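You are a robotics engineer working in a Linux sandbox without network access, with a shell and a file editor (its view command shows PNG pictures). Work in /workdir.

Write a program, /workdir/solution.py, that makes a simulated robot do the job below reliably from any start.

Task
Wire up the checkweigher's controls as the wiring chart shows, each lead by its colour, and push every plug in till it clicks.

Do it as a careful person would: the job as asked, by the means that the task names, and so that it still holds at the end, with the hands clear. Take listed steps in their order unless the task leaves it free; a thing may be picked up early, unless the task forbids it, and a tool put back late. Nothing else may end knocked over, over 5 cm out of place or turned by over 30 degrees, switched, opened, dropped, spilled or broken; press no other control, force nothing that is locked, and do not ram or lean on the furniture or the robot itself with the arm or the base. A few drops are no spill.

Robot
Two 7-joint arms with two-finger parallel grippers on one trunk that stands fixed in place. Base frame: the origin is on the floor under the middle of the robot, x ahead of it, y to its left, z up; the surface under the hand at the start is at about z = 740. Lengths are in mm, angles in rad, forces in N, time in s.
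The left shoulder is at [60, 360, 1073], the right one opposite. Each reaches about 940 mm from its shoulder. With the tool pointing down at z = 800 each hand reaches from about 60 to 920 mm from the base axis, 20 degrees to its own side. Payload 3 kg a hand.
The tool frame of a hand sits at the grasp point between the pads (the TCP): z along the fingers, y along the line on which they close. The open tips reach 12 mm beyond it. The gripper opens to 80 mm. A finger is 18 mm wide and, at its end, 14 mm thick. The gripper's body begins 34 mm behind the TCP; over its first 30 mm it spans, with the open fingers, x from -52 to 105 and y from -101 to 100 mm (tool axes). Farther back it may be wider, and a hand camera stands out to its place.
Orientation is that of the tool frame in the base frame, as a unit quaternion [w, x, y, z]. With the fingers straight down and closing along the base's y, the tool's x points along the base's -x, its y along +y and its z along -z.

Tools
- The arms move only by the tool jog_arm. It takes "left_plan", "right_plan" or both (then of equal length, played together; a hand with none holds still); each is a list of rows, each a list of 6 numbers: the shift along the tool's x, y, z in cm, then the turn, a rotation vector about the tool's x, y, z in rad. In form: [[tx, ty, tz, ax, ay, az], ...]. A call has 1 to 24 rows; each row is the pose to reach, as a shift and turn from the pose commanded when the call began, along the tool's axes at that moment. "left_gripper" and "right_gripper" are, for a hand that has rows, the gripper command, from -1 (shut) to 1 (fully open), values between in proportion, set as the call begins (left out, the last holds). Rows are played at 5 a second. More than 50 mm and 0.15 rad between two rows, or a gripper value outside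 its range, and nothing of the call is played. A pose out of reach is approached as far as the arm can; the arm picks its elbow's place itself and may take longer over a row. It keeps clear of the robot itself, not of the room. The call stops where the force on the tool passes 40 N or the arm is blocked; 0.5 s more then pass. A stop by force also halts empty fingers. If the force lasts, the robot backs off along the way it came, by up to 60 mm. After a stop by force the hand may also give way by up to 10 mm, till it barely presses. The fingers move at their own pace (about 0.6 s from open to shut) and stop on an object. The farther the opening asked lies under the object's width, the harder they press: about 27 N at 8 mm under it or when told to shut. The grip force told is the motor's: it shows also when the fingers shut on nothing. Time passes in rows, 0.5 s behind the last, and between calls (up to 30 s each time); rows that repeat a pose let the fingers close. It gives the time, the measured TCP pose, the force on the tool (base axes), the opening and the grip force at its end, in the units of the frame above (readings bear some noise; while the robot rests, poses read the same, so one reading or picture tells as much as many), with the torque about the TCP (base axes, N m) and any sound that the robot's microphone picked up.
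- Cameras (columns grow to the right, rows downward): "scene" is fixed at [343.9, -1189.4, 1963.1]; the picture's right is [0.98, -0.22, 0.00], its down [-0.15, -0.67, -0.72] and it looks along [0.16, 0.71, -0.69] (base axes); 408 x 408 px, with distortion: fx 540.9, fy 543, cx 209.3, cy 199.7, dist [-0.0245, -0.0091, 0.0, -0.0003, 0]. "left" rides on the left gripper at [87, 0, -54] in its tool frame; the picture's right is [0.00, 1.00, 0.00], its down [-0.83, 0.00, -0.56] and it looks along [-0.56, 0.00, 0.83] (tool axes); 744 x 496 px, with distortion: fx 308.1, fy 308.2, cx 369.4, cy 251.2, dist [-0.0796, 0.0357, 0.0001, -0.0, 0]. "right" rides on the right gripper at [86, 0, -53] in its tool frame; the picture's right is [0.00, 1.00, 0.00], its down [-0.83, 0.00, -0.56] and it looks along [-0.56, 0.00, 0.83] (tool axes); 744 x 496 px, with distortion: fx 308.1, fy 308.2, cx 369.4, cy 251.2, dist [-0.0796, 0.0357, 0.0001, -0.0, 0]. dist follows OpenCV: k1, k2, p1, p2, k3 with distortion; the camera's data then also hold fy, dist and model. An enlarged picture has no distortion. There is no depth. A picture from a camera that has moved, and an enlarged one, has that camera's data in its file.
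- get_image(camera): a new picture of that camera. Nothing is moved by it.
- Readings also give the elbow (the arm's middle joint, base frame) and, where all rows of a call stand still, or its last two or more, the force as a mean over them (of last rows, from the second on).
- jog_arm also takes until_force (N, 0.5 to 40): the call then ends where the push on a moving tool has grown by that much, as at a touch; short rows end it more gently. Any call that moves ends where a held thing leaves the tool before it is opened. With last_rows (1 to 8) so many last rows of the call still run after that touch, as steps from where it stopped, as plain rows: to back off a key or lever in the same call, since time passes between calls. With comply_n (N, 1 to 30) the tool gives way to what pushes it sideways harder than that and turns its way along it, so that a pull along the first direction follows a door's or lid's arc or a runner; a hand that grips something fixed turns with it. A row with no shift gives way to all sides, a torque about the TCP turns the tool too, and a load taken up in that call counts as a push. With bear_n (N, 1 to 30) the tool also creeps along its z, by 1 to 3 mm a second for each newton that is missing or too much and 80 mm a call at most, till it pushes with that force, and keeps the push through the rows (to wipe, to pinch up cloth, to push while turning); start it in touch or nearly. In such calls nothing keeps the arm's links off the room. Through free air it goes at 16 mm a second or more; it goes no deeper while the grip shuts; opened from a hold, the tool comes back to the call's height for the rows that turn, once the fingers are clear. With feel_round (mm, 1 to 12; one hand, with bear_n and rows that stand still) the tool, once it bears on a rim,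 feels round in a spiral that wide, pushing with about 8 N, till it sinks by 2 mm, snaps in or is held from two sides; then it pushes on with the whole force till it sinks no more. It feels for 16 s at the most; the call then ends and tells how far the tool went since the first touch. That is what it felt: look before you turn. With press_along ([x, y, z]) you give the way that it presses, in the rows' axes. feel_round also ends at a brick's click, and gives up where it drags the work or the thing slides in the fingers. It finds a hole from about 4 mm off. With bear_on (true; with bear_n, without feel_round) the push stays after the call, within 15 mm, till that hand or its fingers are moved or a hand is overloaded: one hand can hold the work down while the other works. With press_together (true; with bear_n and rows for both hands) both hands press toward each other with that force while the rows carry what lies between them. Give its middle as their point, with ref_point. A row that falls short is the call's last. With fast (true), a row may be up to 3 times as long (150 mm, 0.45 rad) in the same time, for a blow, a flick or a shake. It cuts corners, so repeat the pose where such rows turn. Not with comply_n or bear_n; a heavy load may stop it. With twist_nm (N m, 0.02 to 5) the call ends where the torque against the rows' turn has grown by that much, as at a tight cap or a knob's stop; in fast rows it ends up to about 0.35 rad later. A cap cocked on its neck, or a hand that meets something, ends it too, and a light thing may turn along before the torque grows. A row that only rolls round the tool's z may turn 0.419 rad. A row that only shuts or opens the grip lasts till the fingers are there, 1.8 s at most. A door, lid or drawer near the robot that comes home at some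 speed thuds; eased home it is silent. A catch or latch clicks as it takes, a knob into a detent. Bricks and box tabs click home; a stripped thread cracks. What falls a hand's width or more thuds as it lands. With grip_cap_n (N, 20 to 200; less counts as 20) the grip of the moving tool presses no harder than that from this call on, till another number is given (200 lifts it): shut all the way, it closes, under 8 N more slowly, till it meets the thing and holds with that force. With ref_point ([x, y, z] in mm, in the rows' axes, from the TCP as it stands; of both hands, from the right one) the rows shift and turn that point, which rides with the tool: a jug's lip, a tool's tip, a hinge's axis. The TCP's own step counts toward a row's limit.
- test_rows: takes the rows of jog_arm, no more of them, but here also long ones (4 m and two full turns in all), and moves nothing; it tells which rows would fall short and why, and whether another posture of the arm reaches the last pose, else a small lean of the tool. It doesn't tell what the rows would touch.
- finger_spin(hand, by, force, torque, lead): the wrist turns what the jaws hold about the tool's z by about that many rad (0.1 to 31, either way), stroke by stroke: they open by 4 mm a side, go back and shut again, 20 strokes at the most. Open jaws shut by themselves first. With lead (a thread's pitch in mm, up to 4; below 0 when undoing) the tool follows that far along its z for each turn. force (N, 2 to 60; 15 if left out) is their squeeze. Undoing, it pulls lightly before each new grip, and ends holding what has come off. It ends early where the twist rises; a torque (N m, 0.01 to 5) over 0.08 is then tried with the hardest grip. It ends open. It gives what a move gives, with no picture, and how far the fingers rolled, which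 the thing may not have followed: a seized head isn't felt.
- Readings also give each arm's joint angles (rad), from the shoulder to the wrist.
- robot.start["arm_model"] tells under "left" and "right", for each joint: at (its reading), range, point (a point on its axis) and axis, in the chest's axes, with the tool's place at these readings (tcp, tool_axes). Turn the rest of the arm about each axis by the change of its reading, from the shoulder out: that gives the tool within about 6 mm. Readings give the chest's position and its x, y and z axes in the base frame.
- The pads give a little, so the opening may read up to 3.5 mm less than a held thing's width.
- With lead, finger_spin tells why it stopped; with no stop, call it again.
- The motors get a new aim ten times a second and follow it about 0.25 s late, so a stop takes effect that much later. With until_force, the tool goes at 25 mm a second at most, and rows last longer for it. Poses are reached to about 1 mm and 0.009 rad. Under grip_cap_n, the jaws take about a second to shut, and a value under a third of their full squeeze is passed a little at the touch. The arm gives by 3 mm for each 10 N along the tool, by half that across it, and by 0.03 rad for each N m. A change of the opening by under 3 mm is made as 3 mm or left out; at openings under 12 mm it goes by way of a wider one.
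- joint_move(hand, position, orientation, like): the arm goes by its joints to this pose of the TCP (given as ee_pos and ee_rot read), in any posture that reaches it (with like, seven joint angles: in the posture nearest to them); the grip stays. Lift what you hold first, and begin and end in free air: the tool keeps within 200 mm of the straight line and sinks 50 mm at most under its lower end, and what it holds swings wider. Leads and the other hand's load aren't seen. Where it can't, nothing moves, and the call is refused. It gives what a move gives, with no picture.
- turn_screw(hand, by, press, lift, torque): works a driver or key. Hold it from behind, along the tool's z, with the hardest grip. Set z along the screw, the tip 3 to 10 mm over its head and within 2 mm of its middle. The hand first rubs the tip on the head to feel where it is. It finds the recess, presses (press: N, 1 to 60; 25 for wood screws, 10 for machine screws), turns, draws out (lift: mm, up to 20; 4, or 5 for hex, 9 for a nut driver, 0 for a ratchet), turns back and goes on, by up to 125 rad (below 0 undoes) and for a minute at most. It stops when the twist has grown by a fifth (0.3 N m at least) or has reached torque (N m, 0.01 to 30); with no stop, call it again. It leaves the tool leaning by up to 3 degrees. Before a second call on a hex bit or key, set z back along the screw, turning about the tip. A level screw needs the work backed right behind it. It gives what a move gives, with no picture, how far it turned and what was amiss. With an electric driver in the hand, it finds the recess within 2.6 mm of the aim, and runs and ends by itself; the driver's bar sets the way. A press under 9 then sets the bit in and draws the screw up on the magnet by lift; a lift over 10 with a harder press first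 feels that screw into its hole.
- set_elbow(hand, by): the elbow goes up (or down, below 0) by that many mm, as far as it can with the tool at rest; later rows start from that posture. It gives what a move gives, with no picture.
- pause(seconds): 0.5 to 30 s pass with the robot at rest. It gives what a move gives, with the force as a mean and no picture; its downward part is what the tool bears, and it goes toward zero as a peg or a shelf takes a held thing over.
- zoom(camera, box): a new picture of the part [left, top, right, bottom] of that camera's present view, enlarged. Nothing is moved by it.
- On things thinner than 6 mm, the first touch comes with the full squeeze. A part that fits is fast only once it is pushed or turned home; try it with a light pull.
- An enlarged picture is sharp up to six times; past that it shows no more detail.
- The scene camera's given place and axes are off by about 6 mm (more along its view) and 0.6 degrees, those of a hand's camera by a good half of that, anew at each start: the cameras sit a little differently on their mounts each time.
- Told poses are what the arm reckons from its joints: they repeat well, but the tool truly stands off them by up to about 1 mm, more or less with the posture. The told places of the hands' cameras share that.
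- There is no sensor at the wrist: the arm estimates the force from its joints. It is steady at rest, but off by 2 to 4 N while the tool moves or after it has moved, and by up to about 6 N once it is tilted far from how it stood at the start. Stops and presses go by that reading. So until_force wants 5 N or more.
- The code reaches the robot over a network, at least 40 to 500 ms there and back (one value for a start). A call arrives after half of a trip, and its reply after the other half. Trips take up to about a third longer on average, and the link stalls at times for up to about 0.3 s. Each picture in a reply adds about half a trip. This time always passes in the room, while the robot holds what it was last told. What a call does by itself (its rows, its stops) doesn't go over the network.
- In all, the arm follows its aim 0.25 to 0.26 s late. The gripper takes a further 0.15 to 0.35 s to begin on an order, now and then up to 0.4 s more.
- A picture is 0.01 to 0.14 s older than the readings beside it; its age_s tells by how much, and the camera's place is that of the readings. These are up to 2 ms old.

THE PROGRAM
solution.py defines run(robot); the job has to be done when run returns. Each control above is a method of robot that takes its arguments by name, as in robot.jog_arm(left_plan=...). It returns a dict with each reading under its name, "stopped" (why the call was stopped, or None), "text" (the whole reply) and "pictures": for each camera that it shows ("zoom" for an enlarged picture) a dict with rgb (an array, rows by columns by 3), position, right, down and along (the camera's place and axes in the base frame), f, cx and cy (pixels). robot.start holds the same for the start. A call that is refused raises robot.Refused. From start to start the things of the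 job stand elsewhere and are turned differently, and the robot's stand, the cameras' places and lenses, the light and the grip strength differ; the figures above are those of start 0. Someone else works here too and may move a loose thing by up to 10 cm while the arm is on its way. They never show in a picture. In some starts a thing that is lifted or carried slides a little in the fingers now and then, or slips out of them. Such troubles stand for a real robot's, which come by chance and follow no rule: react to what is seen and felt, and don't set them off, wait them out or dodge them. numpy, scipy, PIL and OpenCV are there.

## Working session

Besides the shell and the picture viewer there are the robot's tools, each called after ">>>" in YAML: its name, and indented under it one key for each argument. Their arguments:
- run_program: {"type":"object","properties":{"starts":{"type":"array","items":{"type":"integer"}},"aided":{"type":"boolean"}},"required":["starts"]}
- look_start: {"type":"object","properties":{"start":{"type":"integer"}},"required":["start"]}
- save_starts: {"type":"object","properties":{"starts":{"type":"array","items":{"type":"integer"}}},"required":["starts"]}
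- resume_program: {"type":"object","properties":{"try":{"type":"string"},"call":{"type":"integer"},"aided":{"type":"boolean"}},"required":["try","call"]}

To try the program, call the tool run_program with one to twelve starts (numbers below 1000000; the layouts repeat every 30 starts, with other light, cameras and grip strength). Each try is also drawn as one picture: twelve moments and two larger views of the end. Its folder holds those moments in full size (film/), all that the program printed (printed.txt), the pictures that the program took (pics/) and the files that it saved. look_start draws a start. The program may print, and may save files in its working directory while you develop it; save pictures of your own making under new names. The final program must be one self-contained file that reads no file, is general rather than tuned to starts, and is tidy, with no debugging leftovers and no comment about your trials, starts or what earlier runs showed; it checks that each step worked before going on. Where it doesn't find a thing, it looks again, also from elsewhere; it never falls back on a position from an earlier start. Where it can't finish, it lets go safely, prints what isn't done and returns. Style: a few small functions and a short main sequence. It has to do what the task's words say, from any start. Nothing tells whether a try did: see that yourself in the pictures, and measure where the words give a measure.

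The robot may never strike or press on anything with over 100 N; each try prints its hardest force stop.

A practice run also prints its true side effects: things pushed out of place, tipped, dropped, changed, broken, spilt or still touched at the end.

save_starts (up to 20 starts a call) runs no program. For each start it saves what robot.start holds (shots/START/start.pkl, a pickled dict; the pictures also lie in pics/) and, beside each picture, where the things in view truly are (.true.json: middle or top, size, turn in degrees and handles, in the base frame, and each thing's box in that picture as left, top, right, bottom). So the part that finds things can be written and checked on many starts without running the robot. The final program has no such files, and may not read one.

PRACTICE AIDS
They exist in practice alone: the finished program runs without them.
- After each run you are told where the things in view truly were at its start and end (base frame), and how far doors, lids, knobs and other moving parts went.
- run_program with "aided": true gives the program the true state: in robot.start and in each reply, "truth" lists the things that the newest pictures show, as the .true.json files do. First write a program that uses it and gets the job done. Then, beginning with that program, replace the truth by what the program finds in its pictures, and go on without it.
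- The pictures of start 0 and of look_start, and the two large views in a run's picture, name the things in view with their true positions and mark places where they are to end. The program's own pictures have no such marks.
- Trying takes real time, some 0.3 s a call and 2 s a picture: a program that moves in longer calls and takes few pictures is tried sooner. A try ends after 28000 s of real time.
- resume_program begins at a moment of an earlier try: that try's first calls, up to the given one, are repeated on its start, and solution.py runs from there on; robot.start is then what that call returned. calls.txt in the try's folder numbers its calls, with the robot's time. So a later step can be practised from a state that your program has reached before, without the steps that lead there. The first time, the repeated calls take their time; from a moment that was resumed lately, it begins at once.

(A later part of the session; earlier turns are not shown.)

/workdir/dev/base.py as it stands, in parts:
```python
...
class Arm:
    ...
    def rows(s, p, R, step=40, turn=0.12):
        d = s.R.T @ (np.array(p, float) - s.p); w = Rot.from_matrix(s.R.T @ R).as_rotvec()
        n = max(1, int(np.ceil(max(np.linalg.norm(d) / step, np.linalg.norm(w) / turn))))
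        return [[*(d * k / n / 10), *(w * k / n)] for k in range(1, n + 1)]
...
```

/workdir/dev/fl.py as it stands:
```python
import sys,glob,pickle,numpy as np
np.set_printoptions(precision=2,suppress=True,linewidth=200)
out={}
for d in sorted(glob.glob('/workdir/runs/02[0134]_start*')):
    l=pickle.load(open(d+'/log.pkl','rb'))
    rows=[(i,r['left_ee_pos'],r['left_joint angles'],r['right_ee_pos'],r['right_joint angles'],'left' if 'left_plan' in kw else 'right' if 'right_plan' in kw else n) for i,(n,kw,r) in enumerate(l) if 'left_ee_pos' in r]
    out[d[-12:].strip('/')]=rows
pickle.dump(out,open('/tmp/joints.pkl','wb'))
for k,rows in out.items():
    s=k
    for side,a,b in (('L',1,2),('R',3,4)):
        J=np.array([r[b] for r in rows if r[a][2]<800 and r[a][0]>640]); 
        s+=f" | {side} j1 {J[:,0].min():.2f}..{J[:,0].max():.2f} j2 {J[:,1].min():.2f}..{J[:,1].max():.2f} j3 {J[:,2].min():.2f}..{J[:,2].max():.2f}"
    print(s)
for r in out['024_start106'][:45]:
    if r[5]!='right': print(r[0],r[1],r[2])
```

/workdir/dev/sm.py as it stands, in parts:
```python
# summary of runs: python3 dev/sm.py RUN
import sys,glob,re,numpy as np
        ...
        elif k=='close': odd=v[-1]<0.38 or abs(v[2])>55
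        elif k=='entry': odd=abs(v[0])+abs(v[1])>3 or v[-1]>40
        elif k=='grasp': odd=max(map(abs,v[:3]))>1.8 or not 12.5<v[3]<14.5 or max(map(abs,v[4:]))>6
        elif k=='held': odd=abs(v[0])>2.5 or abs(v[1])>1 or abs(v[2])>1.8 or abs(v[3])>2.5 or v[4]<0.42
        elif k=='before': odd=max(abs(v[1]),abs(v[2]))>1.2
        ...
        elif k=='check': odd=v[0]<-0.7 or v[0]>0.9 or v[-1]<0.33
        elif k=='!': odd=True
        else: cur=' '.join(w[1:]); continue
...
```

>>> run_program:
  starts: [106,35,66,42,68,34,136,95,96,107,103,104]

```text
start 106: the program ran to its end; ended at 528 s after 311 calls; force stops 0; side effects: none; picture: runs/025_start106/film.png
truly, at the start (base frame, mm): green lead middle [505.0, 265.0, 743.0]; green plug middle [634.0, 289.0, 747.0], turned -99.0 degrees; green plug middle [622.0, 206.0, 747.0], turned -99.0 degrees; yellow lead middle [523.0, 373.0, 743.0]; yellow plug middle [649.0, 410.0, 747.0], turned -92.0 degrees; yellow plug middle [645.0, 326.0, 747.0], turned -92.0 degrees; red lead middle [495.0, 40.0, 743.0]; red plug middle [619.0, 82.0, 747.0], turned -90.0 degrees; red plug middle [620.0, -2.0, 747.0], turned -90.0 degrees; blue lead middle [548.0, 80.0, 744.0]; blue plug middle [669.0, 131.0, 747.0], turned -87.0 degrees; blue plug middle [674.0, 46.0, 747.0], turned -87.0 degrees; black lead middle [429.0, -109.0, 740.0]; black plug middle [558.0, -87.0, 747.0], turned -99.0 degrees; black plug middle [546.0, -169.0, 747.0], turned -99.0 degrees
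truly, at the end (base frame, mm): green lead middle [623.0, 257.0, 758.0]; green plug middle [744.0, 315.0, 779.0], turned -90.0 degrees; green plug middle [745.0, 214.0, 780.0], turned -90.0 degrees; yellow lead middle [635.0, 294.0, 763.0]; yellow plug middle [745.0, 415.0, 780.0], turned -90.0 degrees; yellow plug middle [745.0, 172.0, 780.0], turned -90.0 degrees; red lead middle [640.0, -3.0, 763.0]; red plug middle [745.0, 130.0, 780.0], turned -90.0 degrees; red plug middle [745.0, -140.0, 780.0], turned -90.0 degrees; blue lead middle [624.0, 19.0, 758.0]; blue plug middle [745.0, 88.0, 780.0], turned -90.0 degrees; blue plug middle [745.0, -50.0, 780.0], turned -90.0 degrees; black lead middle [640.0, -89.0, 764.0]; black plug middle [745.0, 46.0, 780.0], turned -90.0 degrees; black plug middle [745.0, -225.0, 780.0], turned -90.0 degrees

start 35: the program ran to its end; ended at 553 s after 269 calls; force stops 0; side effects: none; picture: runs/025_start35/film.png
truly, at the start (base frame, mm): green lead middle [519.0, 112.0, 744.0]; green plug middle [647.0, 141.0, 747.0], turned -96.0 degrees; green plug middle [639.0, 58.0, 747.0], turned -96.0 degrees; yellow lead middle [533.0, 233.0, 743.0]; yellow plug middle [656.0, 278.0, 747.0], turned -88.0 degrees; yellow plug middle [658.0, 194.0, 747.0], turned -88.0 degrees; red lead middle [496.0, -112.0, 743.0]; red plug middle [590.0, -21.0, 747.0], turned -64.0 degrees; red plug middle [626.0, -96.0, 747.0], turned -64.0 degrees; blue lead middle [560.0, 66.0, 743.0]; blue plug middle [685.0, 107.0, 747.0], turned -90.0 degrees; blue plug middle [684.0, 23.0, 747.0], turned -90.0 degrees; black lead middle [543.0, -247.0, 743.0]; black plug middle [654.0, -177.0, 747.0], turned -76.0 degrees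; black plug middle [674.0, -259.0, 747.0], turned -76.0 degrees
truly, at the end (base frame, mm): green lead middle [623.0, 213.0, 759.0]; green plug middle [745.0, 265.0, 780.0], turned -90.0 degrees; green plug middle [745.0, 164.0, 780.0], turned -90.0 degrees; yellow lead middle [635.0, 243.0, 760.0]; yellow plug middle [745.0, 365.0, 780.0], turned -90.0 degrees; yellow plug middle [745.0, 122.0, 780.0], turned -90.0 degrees; red lead middle [641.0, -54.0, 761.0]; red plug middle [745.0, 80.0, 780.0], turned -89.0 degrees; red plug middle [745.0, -190.0, 780.0], turned -90.0 degrees; blue lead middle [624.0, -30.0, 758.0]; blue plug middle [745.0, 38.0, 780.0], turned -90.0 degrees; blue plug middle [745.0, -100.0, 780.0], turned -90.0 degrees; black lead middle [641.0, -139.0, 762.0]; black plug middle [745.0, -4.0, 780.0], turned -90.0 degrees; black plug middle [745.0, -275.0, 780.0], turned -90.0 degrees

start 66: the program ran to its end; ended at 570 s after 303 calls; force stops 0; side effects: none; picture: runs/025_start66/film.png
truly, at the start (base frame, mm): green lead middle [453.0, 185.0, 743.0]; green plug middle [575.0, 233.0, 747.0], turned -87.0 degrees; green plug middle [579.0, 149.0, 747.0], turned -87.0 degrees; yellow lead middle [426.0, 409.0, 743.0]; yellow plug middle [556.0, 391.0, 747.0], turned -117.0 degrees; yellow plug middle [518.0, 316.0, 747.0], turned -117.0 degrees; red lead middle [444.0, 4.0, 744.0]; red plug middle [564.0, 64.0, 747.0], turned -79.0 degrees; red plug middle [571.0, -18.0, 747.0], turned -83.0 degrees; blue lead middle [418.0, 38.0, 743.0]; blue plug middle [530.0, 106.0, 747.0], turned -78.0 degrees; blue plug middle [548.0, 25.0, 747.0], turned -79.0 degrees; black lead middle [393.0, -146.0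, 743.0]; black plug middle [512.0, -92.0, 747.0], turned -84.0 degrees; black plug middle [521.0, -175.0, 747.0], turned -84.0 degrees; wiring chart middle [884.0, 81.0, 873.0], turned -89.0 degrees
truly, at the end (base frame, mm): green lead middle [523.0, 211.0, 758.0]; green plug middle [645.0, 265.0, 780.0], turned -90.0 degrees; green plug middle [645.0, 164.0, 779.0], turned -90.0 degrees; yellow lead middle [535.0, 244.0, 763.0]; yellow plug middle [645.0, 365.0, 780.0], turned -90.0 degrees; yellow plug middle [645.0, 122.0, 780.0], turned -90.0 degrees; red lead middle [541.0, -54.0, 761.0]; red plug middle [645.0, 80.0, 780.0], turned -90.0 degrees; red plug middle [645.0, -190.0, 780.0], turned -90.0 degrees; blue lead middle [524.0, -29.0, 758.0]; blue plug middle [644.0, 38.0, 779.0], turned -90.0 degrees; blue plug middle [645.0, -100.0, 780.0], turned -90.0 degrees; black lead middle [541.0, -138.0, 763.0]; black plug middle [645.0, -275.0, 780.0], turned -90.0 degrees

start 42: the program ran to its end; ended at 428 s after 265 calls; force stops 0; side effects: none; picture: runs/025_start42/film.png
truly, at the start (base frame, mm): green lead middle [418.0, 48.0, 743.0]; green plug middle [526.0, 122.0, 747.0], turned -74.0 degrees; green plug middle [549.0, 41.0, 747.0], turned -74.0 degrees; yellow lead middle [418.0, 193.0, 743.0]; yellow plug middle [521.0, 274.0, 747.0], turned -70.0 degrees; yellow plug middle [549.0, 195.0, 747.0], turned -70.0 degrees; red lead middle [436.0, -170.0, 743.0]; red plug middle [560.0, -128.0, 747.0], turned -90.0 degrees; red plug middle [561.0, -212.0, 747.0], turned -90.0 degrees; blue lead middle [446.0, -60.0, 743.0]; blue plug middle [568.0, -13.0, 747.0], turned -87.0 degrees; blue plug middle [572.0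, -97.0, 747.0], turned -87.0 degrees; black lead middle [415.0, -337.0, 743.0]; black plug middle [528.0, -270.0, 747.0], turned -78.0 degrees; black plug middle [545.0, -352.0, 747.0], turned -78.0 degrees; wiring chart middle [859.0, -158.0, 873.0], turned -89.0 degrees
truly, at the end (base frame, mm): green lead middle [523.0, 110.0, 759.0]; green plug middle [645.0, 165.0, 780.0], turned -90.0 degrees; green plug middle [645.0, 64.0, 780.0], turned -90.0 degrees; yellow lead middle [535.0, 144.0, 763.0]; yellow plug middle [645.0, 265.0, 780.0], turned -90.0 degrees; yellow plug middle [645.0, 22.0, 780.0], turned -90.0 degrees; red lead middle [541.0, -156.0, 761.0]; red plug middle [645.0, -20.0, 780.0], turned -90.0 degrees; red plug middle [645.0, -290.0, 780.0], turned -90.0 degrees; blue lead middle [525.0, -129.0, 758.0]; blue plug middle [645.0, -62.0, 780.0], turned -90.0 degrees; blue plug middle [645.0, -200.0, 780.0], turned -90.0 degrees; black lead middle [541.0, -239.0, 762.0]; black plug middle [645.0, -104.0, 780.0], turned -90.0 degrees; black plug middle [645.0, -375.0, 780.0], turned -90.0 degrees

start 68: the program ran to its end; ended at 434 s after 267 calls; force stops 0; side effects: none; picture: runs/025_start68/film.png
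truly, at the start (base frame, mm): green lead middle [469.0, 182.0, 743.0]; green plug middle [600.0, 189.0, 747.0], turned -106.0 degrees; green plug middle [578.0, 108.0, 747.0], turned -106.0 degrees; yellow lead middle [453.0, 297.0, 743.0]; yellow plug middle [583.0, 320.0, 747.0], turned -99.0 degrees; yellow plug middle [570.0, 237.0, 747.0], turned -99.0 degrees; red lead middle [422.0, -94.0, 744.0]; red plug middle [522.0, -8.0, 747.0], turned -66.0 degrees; red plug middle [552.0, -85.0, 747.0], turned -67.0 degrees; blue lead middle [497.0, -40.0, 743.0]; blue plug middle [604.0, 35.0, 747.0], turned -73.0 degrees; blue plug middle [629.0, -46.0, 747.0], turned -73.0 degrees; black lead middle [399.0, -179.0, 744.0]; black plug middle [527.0, -209.0, 747.0], turned -115.0 degrees; black plug middle [489.0, -271.0, 747.0], turned -121.0 degrees
truly, at the end (base frame, mm): green lead middle [573.0, 162.0, 758.0]; green plug middle [695.0, 215.0, 780.0], turned -90.0 degrees; green plug middle [695.0, 114.0, 780.0], turned -90.0 degrees; yellow lead middle [584.0, 194.0, 762.0]; yellow plug middle [694.0, 315.0, 779.0], turned -90.0 degrees; yellow plug middle [695.0, 72.0, 779.0], turned -90.0 degrees; red lead middle [590.0, -103.0, 763.0]; red plug middle [695.0, 30.0, 780.0], turned -90.0 degrees; red plug middle [695.0, -240.0, 780.0], turned -90.0 degrees; blue lead middle [574.0, -80.0, 758.0]; blue plug middle [695.0, -12.0, 780.0], turned -90.0 degrees; black lead middle [591.0, -188.0, 762.0]; black plug middle [695.0, -325.0, 780.0], turned -90.0 degrees

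start 34: the program ran to its end; ended at 466 s after 294 calls; force stops 0; side effects: none; picture: runs/025_start34/film.png
truly, at the start (base frame, mm): green lead middle [415.0, 108.0, 743.0]; green plug middle [540.0, 150.0, 747.0], turned -90.0 degrees; green plug middle [540.0, 66.0, 747.0], turned -90.0 degrees; yellow lead middle [438.0, 239.0, 743.0]; yellow plug middle [555.0, 298.0, 747.0], turned -82.0 degrees; yellow plug middle [567.0, 215.0, 747.0], turned -82.0 degrees; red lead middle [396.0, -124.0, 744.0]; red plug middle [507.0, -54.0, 747.0], turned -75.0 degrees; red plug middle [528.0, -135.0, 747.0], turned -75.0 degrees; blue lead middle [451.0, -46.0, 743.0]; blue plug middle [574.0, 10.0, 747.0], turned -84.0 degrees; blue plug middle [574.0, -75.0, 747.0], turned -81.0 degrees; black lead middle [430.0, -380.0, 743.0]; black plug middle [535.0, -301.0, 747.0], turned -72.0 degrees; black plug middle [561.0, -380.0, 747.0], turned -72.0 degrees; wiring chart middle [884.0, 57.0, 873.0], turned -92.0 degrees
truly, at the end (base frame, mm): green lead middle [523.0, 111.0, 759.0]; green plug middle [645.0, 165.0, 780.0], turned -90.0 degrees; green plug middle [645.0, 64.0, 780.0], turned -90.0 degrees; yellow lead middle [535.0, 144.0, 763.0]; yellow plug middle [645.0, 265.0, 780.0], turned -90.0 degrees; yellow plug middle [645.0, 22.0, 780.0], turned -90.0 degrees; red lead middle [541.0, -154.0, 760.0]; red plug middle [645.0, -20.0, 780.0], turned -90.0 degrees; red plug middle [645.0, -290.0, 780.0], turned -90.0 degrees; blue lead middle [525.0, -136.0, 757.0]; blue plug middle [644.0, -62.0, 779.0], turned -90.0 degrees; blue plug middle [645.0, -200.0, 780.0], turned -90.0 degrees; black lead middle [540.0, -239.0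, 764.0]; black plug middle [645.0, -104.0, 780.0], turned -90.0 degrees; black plug middle [645.0, -375.0, 780.0], turned -90.0 degrees

start 136: the program ran to its end; ended at 492 s after 301 calls; force stops 0; side effects: none; picture: runs/025_start136/film.png
truly, at the start (base frame, mm): green lead middle [505.0, 265.0, 743.0]; green plug middle [634.0, 288.0, 747.0], turned -99.0 degrees; green plug middle [622.0, 205.0, 747.0], turned -99.0 degrees; yellow lead middle [523.0, 373.0, 743.0]; yellow plug middle [649.0, 410.0, 747.0], turned -92.0 degrees; yellow plug middle [646.0, 326.0, 747.0], turned -92.0 degrees; red lead middle [495.0, 40.0, 743.0]; red plug middle [619.0, 82.0, 747.0], turned -90.0 degrees; red plug middle [620.0, -2.0, 747.0], turned -90.0 degrees; blue lead middle [548.0, 80.0, 744.0]; blue plug middle [670.0, 130.0, 747.0], turned -87.0 degrees; blue plug middle [674.0, 46.0, 747.0], turned -87.0 degrees; black lead middle [429.0, -109.0, 740.0]; black plug middle [558.0, -87.0, 747.0], turned -99.0 degrees; black plug middle [545.0, -169.0, 747.0], turned -99.0 degrees
truly, at the end (base frame, mm): green lead middle [625.0, 260.0, 756.0]; green plug middle [745.0, 315.0, 780.0], turned -91.0 degrees; green plug middle [745.0, 214.0, 780.0], turned -90.0 degrees; yellow lead middle [635.0, 296.0, 762.0]; yellow plug middle [745.0, 415.0, 780.0], turned -90.0 degrees; yellow plug middle [745.0, 172.0, 780.0], turned -90.0 degrees; red lead middle [640.0, -3.0, 761.0]; red plug middle [744.0, -140.0, 779.0], turned -90.0 degrees; blue lead middle [624.0, 18.0, 759.0]; blue plug middle [745.0, 88.0, 780.0], turned -90.0 degrees; blue plug middle [745.0, -50.0, 780.0], turned -90.0 degrees; black lead middle [640.0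, -88.0, 762.0]; black plug middle [745.0, 46.0, 780.0], turned -90.0 degrees; black plug middle [744.0, -225.0, 779.0], turned -90.0 degrees

start 95: the program ran to its end; ended at 477 s after 276 calls; force stops 0; side effects: none; picture: runs/025_start95/film.png
truly, at the start (base frame, mm): green lead middle [519.0, 112.0, 744.0]; green plug middle [647.0, 141.0, 747.0], turned -96.0 degrees; green plug middle [639.0, 58.0, 747.0], turned -96.0 degrees; yellow lead middle [533.0, 233.0, 743.0]; yellow plug middle [656.0, 278.0, 747.0], turned -88.0 degrees; yellow plug middle [658.0, 194.0, 747.0], turned -88.0 degrees; red lead middle [496.0, -112.0, 743.0]; red plug middle [590.0, -21.0, 747.0], turned -64.0 degrees; red plug middle [626.0, -96.0, 747.0], turned -64.0 degrees; blue lead middle [560.0, 66.0, 743.0]; blue plug middle [685.0, 107.0, 747.0], turned -90.0 degrees; blue plug middle [684.0, 23.0, 747.0], turned -90.0 degrees; black lead middle [543.0, -247.0, 743.0]; black plug middle [654.0, -177.0, 747.0], turned -76.0 degrees; black plug middle [674.0, -259.0, 747.0], turned -76.0 degrees
truly, at the end (base frame, mm): green lead middle [622.0, 213.0, 759.0]; green plug middle [745.0, 265.0, 780.0], turned -90.0 degrees; green plug middle [745.0, 164.0, 779.0], turned -89.0 degrees; yellow lead middle [635.0, 243.0, 760.0]; yellow plug middle [745.0, 365.0, 780.0], turned -90.0 degrees; yellow plug middle [745.0, 122.0, 780.0], turned -90.0 degrees; red lead middle [641.0, -54.0, 760.0]; red plug middle [745.0, 80.0, 780.0], turned -90.0 degrees; red plug middle [745.0, -190.0, 780.0], turned -90.0 degrees; blue lead middle [625.0, -30.0, 758.0]; blue plug middle [745.0, 38.0, 780.0], turned -90.0 degrees; blue plug middle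 [745.0, -100.0, 780.0], turned -90.0 degrees; black lead middle [641.0, -139.0, 762.0]; black plug middle [745.0, -275.0, 780.0], turned -90.0 degrees

start 96: the program ran to its end; ended at 495 s after 303 calls; force stops 0; side effects: none; picture: runs/025_start96/film.png
truly, at the start (base frame, mm): green lead middle [453.0, 185.0, 743.0]; green plug middle [575.0, 233.0, 747.0], turned -87.0 degrees; green plug middle [579.0, 150.0, 747.0], turned -87.0 degrees; yellow lead middle [426.0, 410.0, 743.0]; yellow plug middle [556.0, 391.0, 747.0], turned -117.0 degrees; yellow plug middle [518.0, 316.0, 747.0], turned -117.0 degrees; red lead middle [444.0, 4.0, 744.0]; red plug middle [564.0, 65.0, 747.0], turned -79.0 degrees; red plug middle [571.0, -18.0, 747.0], turned -83.0 degrees; blue lead middle [418.0, 38.0, 743.0]; blue plug middle [530.0, 106.0, 747.0], turned -78.0 degrees; blue plug middle [548.0, 25.0, 747.0], turned -79.0 degrees; black lead middle [393.0, -146.0, 743.0]; black plug middle [512.0, -91.0, 747.0], turned -84.0 degrees; black plug middle [521.0, -175.0, 747.0], turned -84.0 degrees
truly, at the end (base frame, mm): green lead middle [523.0, 212.0, 758.0]; green plug middle [645.0, 265.0, 780.0], turned -90.0 degrees; green plug middle [645.0, 164.0, 780.0], turned -90.0 degrees; yellow lead middle [535.0, 245.0, 763.0]; yellow plug middle [645.0, 365.0, 780.0], turned -90.0 degrees; yellow plug middle [645.0, 122.0, 780.0], turned -90.0 degrees; red lead middle [541.0, -54.0, 761.0]; red plug middle [645.0, 80.0, 780.0], turned -90.0 degrees; red plug middle [645.0, -190.0, 780.0], turned -90.0 degrees; blue lead middle [524.0, -30.0, 758.0]; blue plug middle [645.0, 38.0, 779.0], turned -90.0 degrees; blue plug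 middle [645.0, -100.0, 780.0], turned -90.0 degrees; black lead middle [541.0, -137.0, 763.0]; black plug middle [645.0, -4.0, 780.0], turned -90.0 degrees; black plug middle [645.0, -275.0, 780.0], turned -90.0 degrees

start 107: the program ran to its end; ended at 478 s after 290 calls; force stops 0; side effects: none; picture: runs/025_start107/film.png
truly, at the start (base frame, mm): green lead middle [484.0, 146.0, 744.0]; green plug middle [614.0, 164.0, 747.0], turned -100.0 degrees; green plug middle [599.0, 83.0, 747.0], turned -101.0 degrees; yellow lead middle [539.0, 307.0, 743.0]; yellow plug middle [656.0, 367.0, 747.0], turned -81.0 degrees; yellow plug middle [668.0, 284.0, 747.0], turned -81.0 degrees; red lead middle [546.0, -49.0, 743.0]; red plug middle [676.0, -29.0, 747.0], turned -100.0 degrees; red plug middle [662.0, -111.0, 747.0], turned -100.0 degrees; blue lead middle [560.0, 83.0, 743.0]; blue plug middle [685.0, 124.0, 747.0], turned -90.0 degrees; blue plug middle [684.0, 40.0, 747.0], turned -90.0 degrees; black lead middle [454.0, -141.0, 742.0]; black plug middle [585.0, -154.0, 747.0], turned -114.0 degrees; black plug middle [551.0, -230.0, 747.0], turned -114.0 degrees
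truly, at the end (base frame, mm): green lead middle [623.0, 210.0, 758.0]; green plug middle [744.0, 265.0, 780.0], turned -89.0 degrees; green plug middle [745.0, 164.0, 780.0], turned -90.0 degrees; yellow lead middle [634.0, 244.0, 762.0]; yellow plug middle [744.0, 365.0, 780.0], turned -90.0 degrees; yellow plug middle [745.0, 122.0, 779.0], turned -89.0 degrees; red lead middle [641.0, -55.0, 760.0]; red plug middle [745.0, 80.0, 780.0], turned -90.0 degrees; red plug middle [745.0, -190.0, 780.0], turned -90.0 degrees; blue lead middle [625.0, -30.0, 758.0]; blue plug middle [745.0, 38.0, 780.0], turned -90.0 degrees; blue plug middle [745.0, -100.0, 780.0], turned -90.0 degrees; black lead middle [641.0, -139.0, 762.0]; black plug middle [745.0, -4.0, 780.0], turned -90.0 degrees; black plug middle [745.0, -275.0, 780.0], turned -90.0 degrees

start 103: the program ran to its end; ended at 451 s after 272 calls; force stops 0; side effects: none; picture: runs/025_start103/film.png
truly, at the start (base frame, mm): green lead middle [490.0, 90.0, 743.0]; green plug middle [609.0, 145.0, 747.0], turned -82.0 degrees; green plug middle [618.0, 65.0, 747.0], turned -85.0 degrees; yellow lead middle [457.0, 203.0, 743.0]; yellow plug middle [565.0, 274.0, 747.0], turned -73.0 degrees; yellow plug middle [590.0, 195.0, 747.0], turned -80.0 degrees; red lead middle [468.0, -104.0, 744.0]; red plug middle [598.0, -122.0, 747.0], turned -115.0 degrees; red plug middle [561.0, -197.0, 747.0], turned -116.0 degrees; blue lead middle [488.0, -25.0, 744.0]; blue plug middle [612.0, 15.0, 747.0], turned -90.0 degrees; blue plug middle [612.0, -69.0, 747.0], turned -91.0 degrees; black lead middle [438.0, -313.0, 743.0]; black plug middle [565.0, -278.0, 747.0], turned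 -93.0 degrees; black plug middle [560.0, -362.0, 747.0], turned -93.0 degrees
truly, at the end (base frame, mm): green lead middle [573.0, 110.0, 759.0]; green plug middle [695.0, 165.0, 780.0], turned -90.0 degrees; green plug middle [695.0, 64.0, 780.0], turned -90.0 degrees; yellow lead middle [585.0, 144.0, 763.0]; yellow plug middle [695.0, 265.0, 780.0], turned -90.0 degrees; yellow plug middle [695.0, 22.0, 780.0], turned -90.0 degrees; red lead middle [591.0, -155.0, 761.0]; red plug middle [695.0, -20.0, 780.0], turned -90.0 degrees; red plug middle [695.0, -290.0, 780.0], turned -90.0 degrees; blue lead middle [574.0, -127.0, 757.0]; blue plug middle [695.0, -62.0, 780.0], turned -90.0 degrees; blue plug middle [695.0, -200.0, 779.0], turned -90.0 degrees; black lead middle [591.0, -240.0, 761.0]; black plug middle [695.0, -104.0, 780.0], turned -90.0 degrees; black plug middle [695.0, -375.0, 780.0], turned -90.0 degrees

start 104: the program ran to its end; ended at 427 s after 268 calls; force stops 0; side effects: none; picture: runs/025_start104/film.png
truly, at the start (base frame, mm): green lead middle [482.0, 11.0, 743.0]; green plug middle [599.0, 72.0, 747.0], turned -81.0 degrees; green plug middle [612.0, -11.0, 747.0], turned -81.0 degrees; yellow lead middle [473.0, 176.0, 743.0]; yellow plug middle [596.0, 221.0, 747.0], turned -89.0 degrees; yellow plug middle [598.0, 137.0, 747.0], turned -89.0 degrees; red lead middle [415.0, -124.0, 744.0]; red plug middle [539.0, -84.0, 747.0], turned -88.0 degrees; red plug middle [539.0, -166.0, 747.0], turned -90.0 degrees; blue lead middle [507.0, -84.0, 743.0]; blue plug middle [635.0, -55.0, 747.0], turned -96.0 degrees; blue plug middle [626.0, -138.0, 747.0], turned -96.0 degrees; black lead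 middle [448.0, -302.0, 743.0]; black plug middle [555.0, -227.0, 747.0], turned -74.0 degrees; black plug middle [579.0, -308.0, 747.0], turned -74.0 degrees
truly, at the end (base frame, mm): green lead middle [573.0, 60.0, 757.0]; green plug middle [695.0, 115.0, 779.0], turned -90.0 degrees; green plug middle [695.0, 14.0, 780.0], turned -90.0 degrees; yellow lead middle [585.0, 94.0, 763.0]; yellow plug middle [695.0, 215.0, 780.0], turned -90.0 degrees; yellow plug middle [695.0, -28.0, 780.0], turned -90.0 degrees; red lead middle [590.0, -204.0, 763.0]; red plug middle [695.0, -70.0, 780.0], turned -90.0 degrees; red plug middle [695.0, -339.0, 780.0], turned -91.0 degrees; blue lead middle [574.0, -184.0, 760.0]; blue plug middle [695.0, -112.0, 780.0], turned -90.0 degrees; blue plug middle [695.0, -250.0, 780.0], turned -90.0 degrees; black lead middle [592.0, -289.0, 760.0]; black plug middle [695.0, -425.0, 780.0], turned -90.0 degrees
```

```bash
cd /workdir; python3 - <<'EOF'
s=open('dev/sm.py').read()
s=s.replace("        elif k=='!': odd=True","        elif k=='sight': odd='None' in t or max(map(abs,v[1:4]))>1.8\n        elif k=='!': odd=True")
s=s.replace("abs(v[1])>1 or abs(v[2])>1.8","abs(v[1])>2.2 or abs(v[2])>1.8").replace("elif k=='entry': odd=abs(v[0])+abs(v[1])>3 or v[-1]>40","elif k=='entry': odd=v[-1]>40")
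open('dev/sm.py','w').write(s)
s=open('dev/fl.py').read().split("for k,rows in out.items():")[0].replace("'/workdir/runs/02[0134]_start*'","f'/workdir/runs/{int(sys.argv[1]):03d}_start*'")
s+='''for k,rows in out.items():
    s=k
    for side,a,b in (('L',1,2),('R',3,4)):
        J=np.array([r[b] for r in rows[3:]]); P=np.array([r[b] for r in rows if abs(r[a][1])>580])
        s+=f" | {side} j1 {J[:,0].min():.2f}..{J[:,0].max():.2f} j2 {J[:,1].min():.2f}..{J[:,1].max():.2f} j3 {J[:,2].min():.2f}..{J[:,2].max():.2f} park {P[-1][:3]}"
    print(s)
'''
open('dev/fl.py','w').write(s)
EOF
python3 dev/sm.py 25 | cut -c1-175; python3 dev/fl.py 25; grep -h "cal\|sight\|held\|push" runs/025_start106/dbg.txt | cut -c1-130
```

```text
===== 025_start34 #292 
#172   held [-7.7 -0.5 0.4] -1.09 0.43 13.30 red  < red port 3 right >
#188   grasp [1.5 0.8 2.8] 13.30 [2.5 1.0 4.3]  < red port 3 right >
#193   held [-2.2 0.0 -2.0] -2.08 0.51 13.30 red  < red port 3 right >
#214   held [4.6 -0.6 0.1] -0.04 0.49 13.30 red  < red belt encoder right >
#273  check port 4 [-2.2 -0.0 0.0] 0.59 0.45 blue  <  >
#277    ! pushed again port 4 2.19 True 0.73 [-25.9 -1.7 3.8] 12.90  < black port 5 right >
===== 025_start35 #267 
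#129   push [7.2 -0.2 0.1] [-30.5 5.1 6.4] 13.40 heard: snap  < yellow port 2 left >
#227  seen black [-106.8 -251.8] 20.10 0.80 0.36  <  >
===== 025_start42 #263 
#249  check port 5 [-0.0 0.5 0.0] 0.98 0.30 black  <  >
===== 025_start66 #301 
#133    ! []  OUT OF REACH  < yellow photo eye left >
#135    ! []  OUT OF REACH  < yellow photo eye left >
#136    ! []  OUT OF REACH  < yellow photo eye left >
#171    ! [] stopped in row 12 (left hand): the force on the tool changed by as much as was asked; the commanded pose now lies on the row's line, as f  < red port 3 left >
#171   grasp [-2.3 0.3 13.5] 23.00 [1.0 1.9 0.0]  < red port 3 left >
#193   held [-2.6 0.3 0.2] -0.60 0.60 13.30 red  < red port 3 left >
#211   grasp [-1.7 0.8 2.0] 13.30 [0.4 0.7 -0.6]  < red belt encoder right >
#216   held [0.9 0.4 -2.0] -0.85 0.54 13.30 red  < red belt encoder right >
#233   grasp [-2.0 0.5 3.4] 13.30 [-0.9 0.3 5.5]  < black port 5 right >
#238   held [1.7 0.9 -2.8] 1.08 0.52 13.10 black  < black port 5 right >
#273  check port 5 [-0.8 0.4 0.0] 0.48 0.41 black  <  >
#277  check port 4 [-2.1 1.0 0.0] -2.07 0.46 blue  <  >
#281    ! pushed again port 4 2.13 True 1.19 [-21.0 6.3 7.1] 13.30  < black warning beacon right >
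#290  check port 1 [-1.6 -0.0 0.0] 0.37 0.46 green  <  >
#294    ! pushed again port 1 1.64 True 0.28 [-25.3 -0.2 7.6] 13.30  < black warning beacon right >
===== 025_start68 #265 
#171   held [-4.1 0.9 -0.1] -0.84 0.51 13.60 red  < red port 3 right >
#259  check port 2 [-0.9 0.3 0.0] -0.07 0.50 yellow  <  >
===== 025_start95 #274 
#104   held [-1.0 0.4 1.8] -4.23 0.56 13.60 green  < green port 1 left >
#263  check port 1 [-1.4 0.2 0.0] 0.42 0.44 green  <  >
#267    ! pushed again port 1 1.44 True 0.19 [-26.2 2.9 5.8] 13.30  < black port 5 right >
===== 025_start96 #301 
#133    ! []  OUT OF REACH  < yellow photo eye left >
#135    ! []  OUT OF REACH  < yellow photo eye left >
#136    ! []  OUT OF REACH  < yellow photo eye left >
#171    ! [] stopped in row 13 (left hand): the force on the tool changed by as much as was asked; the commanded pose now lies on the row's line, as f  < red port 3 left >
#171   grasp [0.7 -0.1 13.1] 22.40 [-1.3 1.8 0.2]  < red port 3 left >
#226  seen black [-172.8 -170.5] -0.19 0.36 0.28  <  >
#229  seen black [-175.2 -171.2] -3.66 0.30 0.29  <  >
#232  seen black [-173.8 -165.6] -26.37 0.38 0.26  <  >
#236   close [-152.7 -171.9] 5.78 0.37  < black port 5 right >
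#240   grasp [-0.0 1.3 3.1] 13.60 [-2.9 -2.1 7.5]  < black port 5 right >
#245   held [-0.1 0.2 -2.8] 0.70 0.49 13.60 black  < black port 5 right >
#284  check port 4 [-1.4 1.1 0.0] -2.11 0.46 blue  <  >
#288    ! pushed again port 4 1.38 True 0.36 [-22.0 5.0 6.0] 13.40  < black warning beacon right >
===== 025_start103 #270 
#83   held [-0.0 0.8 -1.0] 3.00 0.51 13.30 green  < green port 1 left >
#187   grasp [1.0 -0.2 2.1] 13.30 [-1.7 -0.7 4.6]  < red port 3 right >
#192   held [-2.1 0.7 -2.6] -0.45 0.57 13.30 red  < red port 3 right >
#247  check reject valve [-3.4 1.1 0.0] -1.32 0.44 blue  <  >
#251    ! pushed again reject valve 3.44 True 2.02 [-31.4 -3.9 5.7] 13.30  < black port 5 right >
===== 025_start104 #266 
#146   sight 24.00 None [-0.0 0.2 0.0] [0.124, 0.764, 0.466, 1.782, -1.185, 0.52, 1.428]  < yellow port 2 left >
#166    ! [] stopped in row 19 (right hand): the force on the tool changed by as much as was asked; the commanded pose now lies on the row's line, as   < red port 3 right >
#167   grasp [3.0 0.3 1.9] 13.30 [-1.8 -0.5 1.2]  < red port 3 right >
#172   held [-5.7 0.3 -2.2] 2.59 0.55 13.30 red  < red port 3 right >
#193   held [3.8 0.7 0.7] 0.03 0.57 13.30 red  < red belt encoder right >
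#196   push [7.9 0.9 0.1] [-31.4 -1.1 1.4] 13.30 heard: snap  < red belt encoder right >
#241   push [10.0 0.3 -0.2] [-30.1 -1.0 0.0] 13.30 heard: snap  < black warning beacon right >
===== 025_start106 #309 
#12 cal left [758.3 128.5 779.7] -0.31 [3.503, -1.082, 0.843, 0.003, 0.0, 0.003] 17 1.00  <  >
#105    ! [] stopped in row 15 (left hand): the force on the tool changed by as much as was asked; the commanded pose now lies on the row's line, as f  < green load cell left 
#105   grasp [-12.9 -2.8 7.3] 23.10 [-1.6 -1.4 3.6]  < green load cell left >
#116    ! [] stopped in row 3 (left hand): the force on the tool changed by as much as was asked; the commanded pose now lies on the row's line, as fa  < green load cell left 
#117   grasp [-2.0 -0.1 1.3] 13.50 [1.1 -0.5 2.3]  < green load cell left >
#122   held [0.4 -2.1 -2.6] -0.36 0.48 13.30 green  < green load cell left >
#181    ! [] stopped in row 3 (left hand): the force on the tool changed by as much as was asked; the commanded pose now lies on the row's line, as fa  < red port 3 left >
#182   grasp [0.6 -0.6 4.0] 13.30 [0.8 -1.4 1.5]  < red port 3 left >
#187   held [-1.0 -2.0 -3.7] 1.22 0.49 13.30 red  < red port 3 left >
#190    ! [] stopped in row 7 (left hand): the force on the tool changed by as much as was asked; the commanded pose now lies on the row's line, as fa  < red port 3 left >
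#226   grasp [2.1 0.2 1.7] 13.50 [0.8 -0.7 0.9]  < red belt encoder right >
#248   grasp [2.0 0.7 0.4] 13.70 [-0.7 0.7 0.5]  < black warning beacon right >
#265   close [-180.7 -196.6] 56.58 0.57  < black port 5 right >
#269   grasp [1.9 0.4 0.4] 13.70 [0.0 1.2 0.9]  < black port 5 right >
#290  check port 5 [1.3 1.7 0.0] 0.15 0.35 black  <  >
#292  check port 4 [1.2 1.6 0.0] -0.15 0.45 blue  <  >
#300  check load cell [-1.7 0.4 0.0] 3.07 0.43 green  <  >
#304    ! pushed again load cell 1.67 True 0.64 [-25.7 5.1 4.2] 13.50  < black port 5 right >
#309  check photo eye [-0.8 1.6 0.0] 0.08 0.51 yellow  <  >
===== 025_start107 #288 
#85   before [-3.5 -0.1 -1.3] [0.3 -0.5 -0.5]  < green load cell left >
#92  seen green [-97.6 -80.5] -34.28 0.87 0.36  <  >
#98    ! [] stopped in row 3 (left hand): the force on the tool changed by as much as was asked; the commanded pose now lies on the row's line, as far  < green port 1 left >
#99   grasp [-0.0 -0.2 4.6] 13.60 [1.7 1.1 -0.4]  < green port 1 left >
#104   held [0.2 -0.2 -2.8] -5.04 0.50 13.60 green  < green port 1 left >
#218   held [1.6 0.2 -3.6] 4.52 0.52 13.20 black  < black warning beacon right >
#221    ! [] stopped in row 7 (right hand): the force on the tool changed by as much as was asked; the commanded pose now lies on the row's line, as f  < black warning beacon 
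#260   held [2.8 -0.1 -0.4] -0.03 0.49 13.60 black  < black port 5 right >
===== 025_start136 #299 
#141    ! [] stopped in row 3 (left hand): the force on the tool changed by as much as was asked; the commanded pose now lies on the row's line, as fa  < yellow port 2 left >
#142   grasp [-0.9 -1.1 3.5] 3.50 [-2.2 -1.1 4.7]  < yellow port 2 left >
#152    ! [] stopped in row 12 (left hand): the force on the tool changed by as much as was asked; the commanded pose now lies on the row's line, as f  < yellow port 2 left >
#152   grasp [0.6 0.2 13.8] 23.20 [-2.1 -0.6 1.5]  < yellow port 2 left >
#163    ! [] stopped in row 3 (left hand): the force on the tool changed by as much as was asked; the commanded pose now lies on the row's line, as fa  < yellow port 2 left >
#164   grasp [-0.4 -0.3 2.7] 13.30 [-3.0 -0.5 1.2]  < yellow port 2 left >
#169   held [0.2 1.1 -2.7] -0.03 0.61 13.30 yellow  < yellow port 2 left >
#214   held [2.1 0.7 2.1] -5.90 0.48 13.30 red  < red belt encoder right >
#216   before [-6.2 0.4 -1.6] [-10.5 -0.9 1.5]  < red belt encoder right >
#248   close [-180.7 -198.0] 55.09 0.54  < black port 5 right >
#265  check warning beacon [-1.5 0.2 0.0] -1.14 0.41 black  <  >
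#269    ! pushed again warning beacon 1.48 True -0.07 [-21.2 -3.0 5.4] 13.30  < black port 5 right >
#274  check belt encoder [-1.5 0.3 0.0] -1.04 0.45 red  <  >
#278    ! pushed again belt encoder 1.47 True -0.36 [-25.0 -4.0 5.7] 13.60  < black port 5 right >
025_start103 | L j1 -1.55..0.62 j2 0.13..1.01 j3 -0.27..1.38 park [-1.54  0.66  1.22] | R j1 -1.64..0.69 j2 0.03..1.16 j3 -0.27..1.54 park [-1.63  0.92  1.4 ]
025_start104 | L j1 -1.19..0.67 j2 0.15..0.95 j3 -0.29..0.97 park [-1.16  0.36  0.77] | R j1 -1.66..0.66 j2 0.05..1.18 j3 -0.33..1.59 park [-1.66  1.    1.45]
025_start106 | L j1 -1.21..0.30 j2 0.16..0.92 j3 -0.26..1.04 park [-0.91  0.29  0.5 ] | R j1 -0.36..1.18 j2 0.26..1.04 j3 -0.84..0.56 park [-0.09  0.28 -0.35]
025_start107 | L j1 -1.04..0.47 j2 0.16..0.95 j3 -0.48..0.86 park [-0.98  0.32  0.58] | R j1 -0.53..1.10 j2 0.22..0.96 j3 -0.83..0.48 park [-0.06  0.28 -0.38]
025_start136 | L j1 -1.12..0.26 j2 0.16..0.90 j3 -0.27..1.12 park [-0.99  0.31  0.59] | R j1 -0.33..1.18 j2 0.26..1.03 j3 -0.83..0.56 park [-0.09  0.28 -0.35]
025_start34 | L j1 -0.87..0.97 j2 -0.02..0.77 j3 -0.85..0.89 park [-0.36  0.26 -0.07] | R j1 -0.77..1.42 j2 -0.19..0.84 j3 -1.04..0.99 park [ 0.56  0.5  -1.04]
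025_start35 | L j1 -1.21..1.08 j2 0.16..0.95 j3 -0.37..0.89 park [-0.44  0.26  0.02] | R j1 -0.40..1.03 j2 0.21..1.02 j3 -0.73..0.39 park [ 0.27  0.35 -0.73]
025_start42 | L j1 -0.88..1.17 j2 -0.02..0.77 j3 -0.83..0.88 park [ 0.07  0.3  -0.5 ] | R j1 -1.63..0.82 j2 -0.05..1.07 j3 -0.60..1.75 park [-1.63  0.92  1.4 ]
025_start66 | L j1 -1.14..1.85 j2 -0.13..0.97 j3 -1.15..0.99 park [ 0.51  0.47 -0.99] | R j1 -1.10..1.30 j2 -0.02..1.02 j3 -0.80..1.60 park [-0.68  0.27  0.26]
025_start68 | L j1 -0.98..0.98 j2 0.06..0.81 j3 -0.55..0.97 park [ 0.06  0.3  -0.5 ] | R j1 -0.59..1.44 j2 0.05..0.89 j3 -1.07..0.67 park [ 0.1   0.3  -0.54]
025_start95 | L j1 -1.21..1.13 j2 0.15..0.96 j3 -0.43..0.87 park [-0.39  0.26 -0.04] | R j1 -0.53..0.93 j2 0.21..0.98 j3 -0.54..0.43 park [ 0.1   0.3  -0.54]
025_start96 | L j1 -1.31..1.81 j2 -0.13..0.94 j3 -1.11..1.06 park [ 0.48  0.43 -0.95] | R j1 -1.09..1.32 j2 -0.02..1.04 j3 -0.81..1.59 park [-0.62  0.27  0.21]
#12 cal left [758.3 128.5 779.7] -0.31 [3.503, -1.082, 0.843, 0.003, 0.0, 0.003] 17 1.00
#20 cal left [760.5 125.3 779.7] -0.41 [-0.217, 0.57, 2.546, 0.007, 0.001, 0.003] 37 0.00
#30 cal right [758.5 129.7 779.7] 0.06 [1.435, -1.004, 1.155, -0.001, -0.003, 0.001] 20 0.00
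#45   sight 24.00 [0.0 -0.2 -0.1] [0.0 0.0 0.0] [0.503, 0.747, -0.04, 1.742, -0.586, 0.309, 1.011]
#46   held [-0.7 -1.1 0.2] -0.00 0.61 13.50 blue
#49   push [8.9 0.2 -1.0] [-25.7 -3.9 3.7] 13.70 heard: snap
#68   sight -24.00 [0.0 0.2 -1.3] [0.0 0.0 0.0] [0.023, 0.789, 0.442, 1.744, -1.148, 0.466, 1.279]
#69   held [0.3 -1.9 -0.6] -0.66 0.56 13.70 blue
#72   push [9.7 0.1 -0.3] [-19.8 5.0 1.3] 13.30 heard: snap
#90   sight 24.00 [-0.0 -0.3 0.4] [0.0 0.2 -1.3] [-0.23, 0.66, 0.36, 1.967, -1.143, 0.241, 1.087]
#91   held [-0.7 -1.8 -0.2] -0.23 0.51 13.70 green
#94   push [9.3 0.2 -0.1] [-21.6 2.0 1.8] 13.70 heard: snap
#121   sight -24.00 [0.0 0.2 0.6] [-0.0 -0.0 -0.9] [-0.328, 0.651, 0.36, 1.995, -1.127, 0.192, 0.99]
#122   held [0.4 -2.1 -2.6] -0.36 0.48 13.30 green
#125   push [8.3 -0.1 -1.8] [-24.7 -0.4 2.5] 13.30 heard: snap
#143   sight -24.00 [-0.0 -0.2 -0.3] [0.0 0.2 -0.3] [-0.525, 0.663, 0.386, 2.021, -1.033, 0.133, 0.731]
#144   held [-0.4 -2.0 -0.4] -0.41 0.57 13.30 yellow
#147   push [9.2 0.3 0.2] [-23.7 0.5 3.2] 13.30 heard: snap
#164   sight 24.00 [0.0 0.3 0.1] [-0.0 -0.1 -0.7] [-0.11, 0.668, 0.312, 1.932, -1.107, 0.257, 1.129]
#165   held [-1.6 -1.9 0.0] 0.11 0.59 13.30 yellow
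#168   push [9.0 0.5 0.4] [-24.8 3.7 5.4] 13.30 heard: snap
#186   sight -24.00 [-0.0 -0.1 -0.3] [0.0 0.2 -0.6] [0.037, 0.726, 0.335, 1.822, -1.08, 0.365, 1.218]
#187   held [-1.0 -2.0 -3.7] 1.22 0.49 13.30 red
#207   sight -24.00 [0.0 0.2 0.0] [0.0 0.1 -0.9] [0.103, 0.709, 0.258, 1.834, -1.012, 0.325, 1.178]
#208   held [-0.6 -1.6 -0.7] -0.30 0.54 13.50 red
#211   push [9.5 0.8 0.0] [-21.8 4.7 2.8] 13.50 heard: snap
#230   sight 24.00 [0.0 -0.2 0.1] [0.0 -0.2 -0.1] [0.347, 0.668, -0.026, 1.897, -0.661, 0.201, 0.958]
#231   held [-1.5 -0.9 -1.7] 0.80 0.53 13.50 red
#234   push [9.7 0.4 -0.4] [-23.4 -1.5 2.4] 13.50 heard: snap
#252   sight 24.00 [-0.0 0.0 -0.1] [0.0 -0.4 -0.1] [0.195, 0.618, -0.016, 2.005, -0.691, 0.112, 0.864]
#253   held [-1.0 -0.9 -0.5] 0.33 0.57 13.70 black
#256   push [10.2 0.5 -0.3] [-21.3 0.3 2.3] 13.70 heard: snap
#273   sight -24.00 [-0.0 0.3 0.0] [0.0 -0.4 -0.1] [0.831, 0.841, -0.323, 1.646, -0.066, 0.325, 0.719]
#274   held [0.5 -0.7 -0.6] -0.18 0.55 13.50 black
#277   push [9.7 0.8 -0.1] [-22.6 -4.5 3.4] 13.50 heard: snap
#304    ! pushed again load cell 1.67 True 0.64 [-25.7 5.1 4.2] 13.50
```

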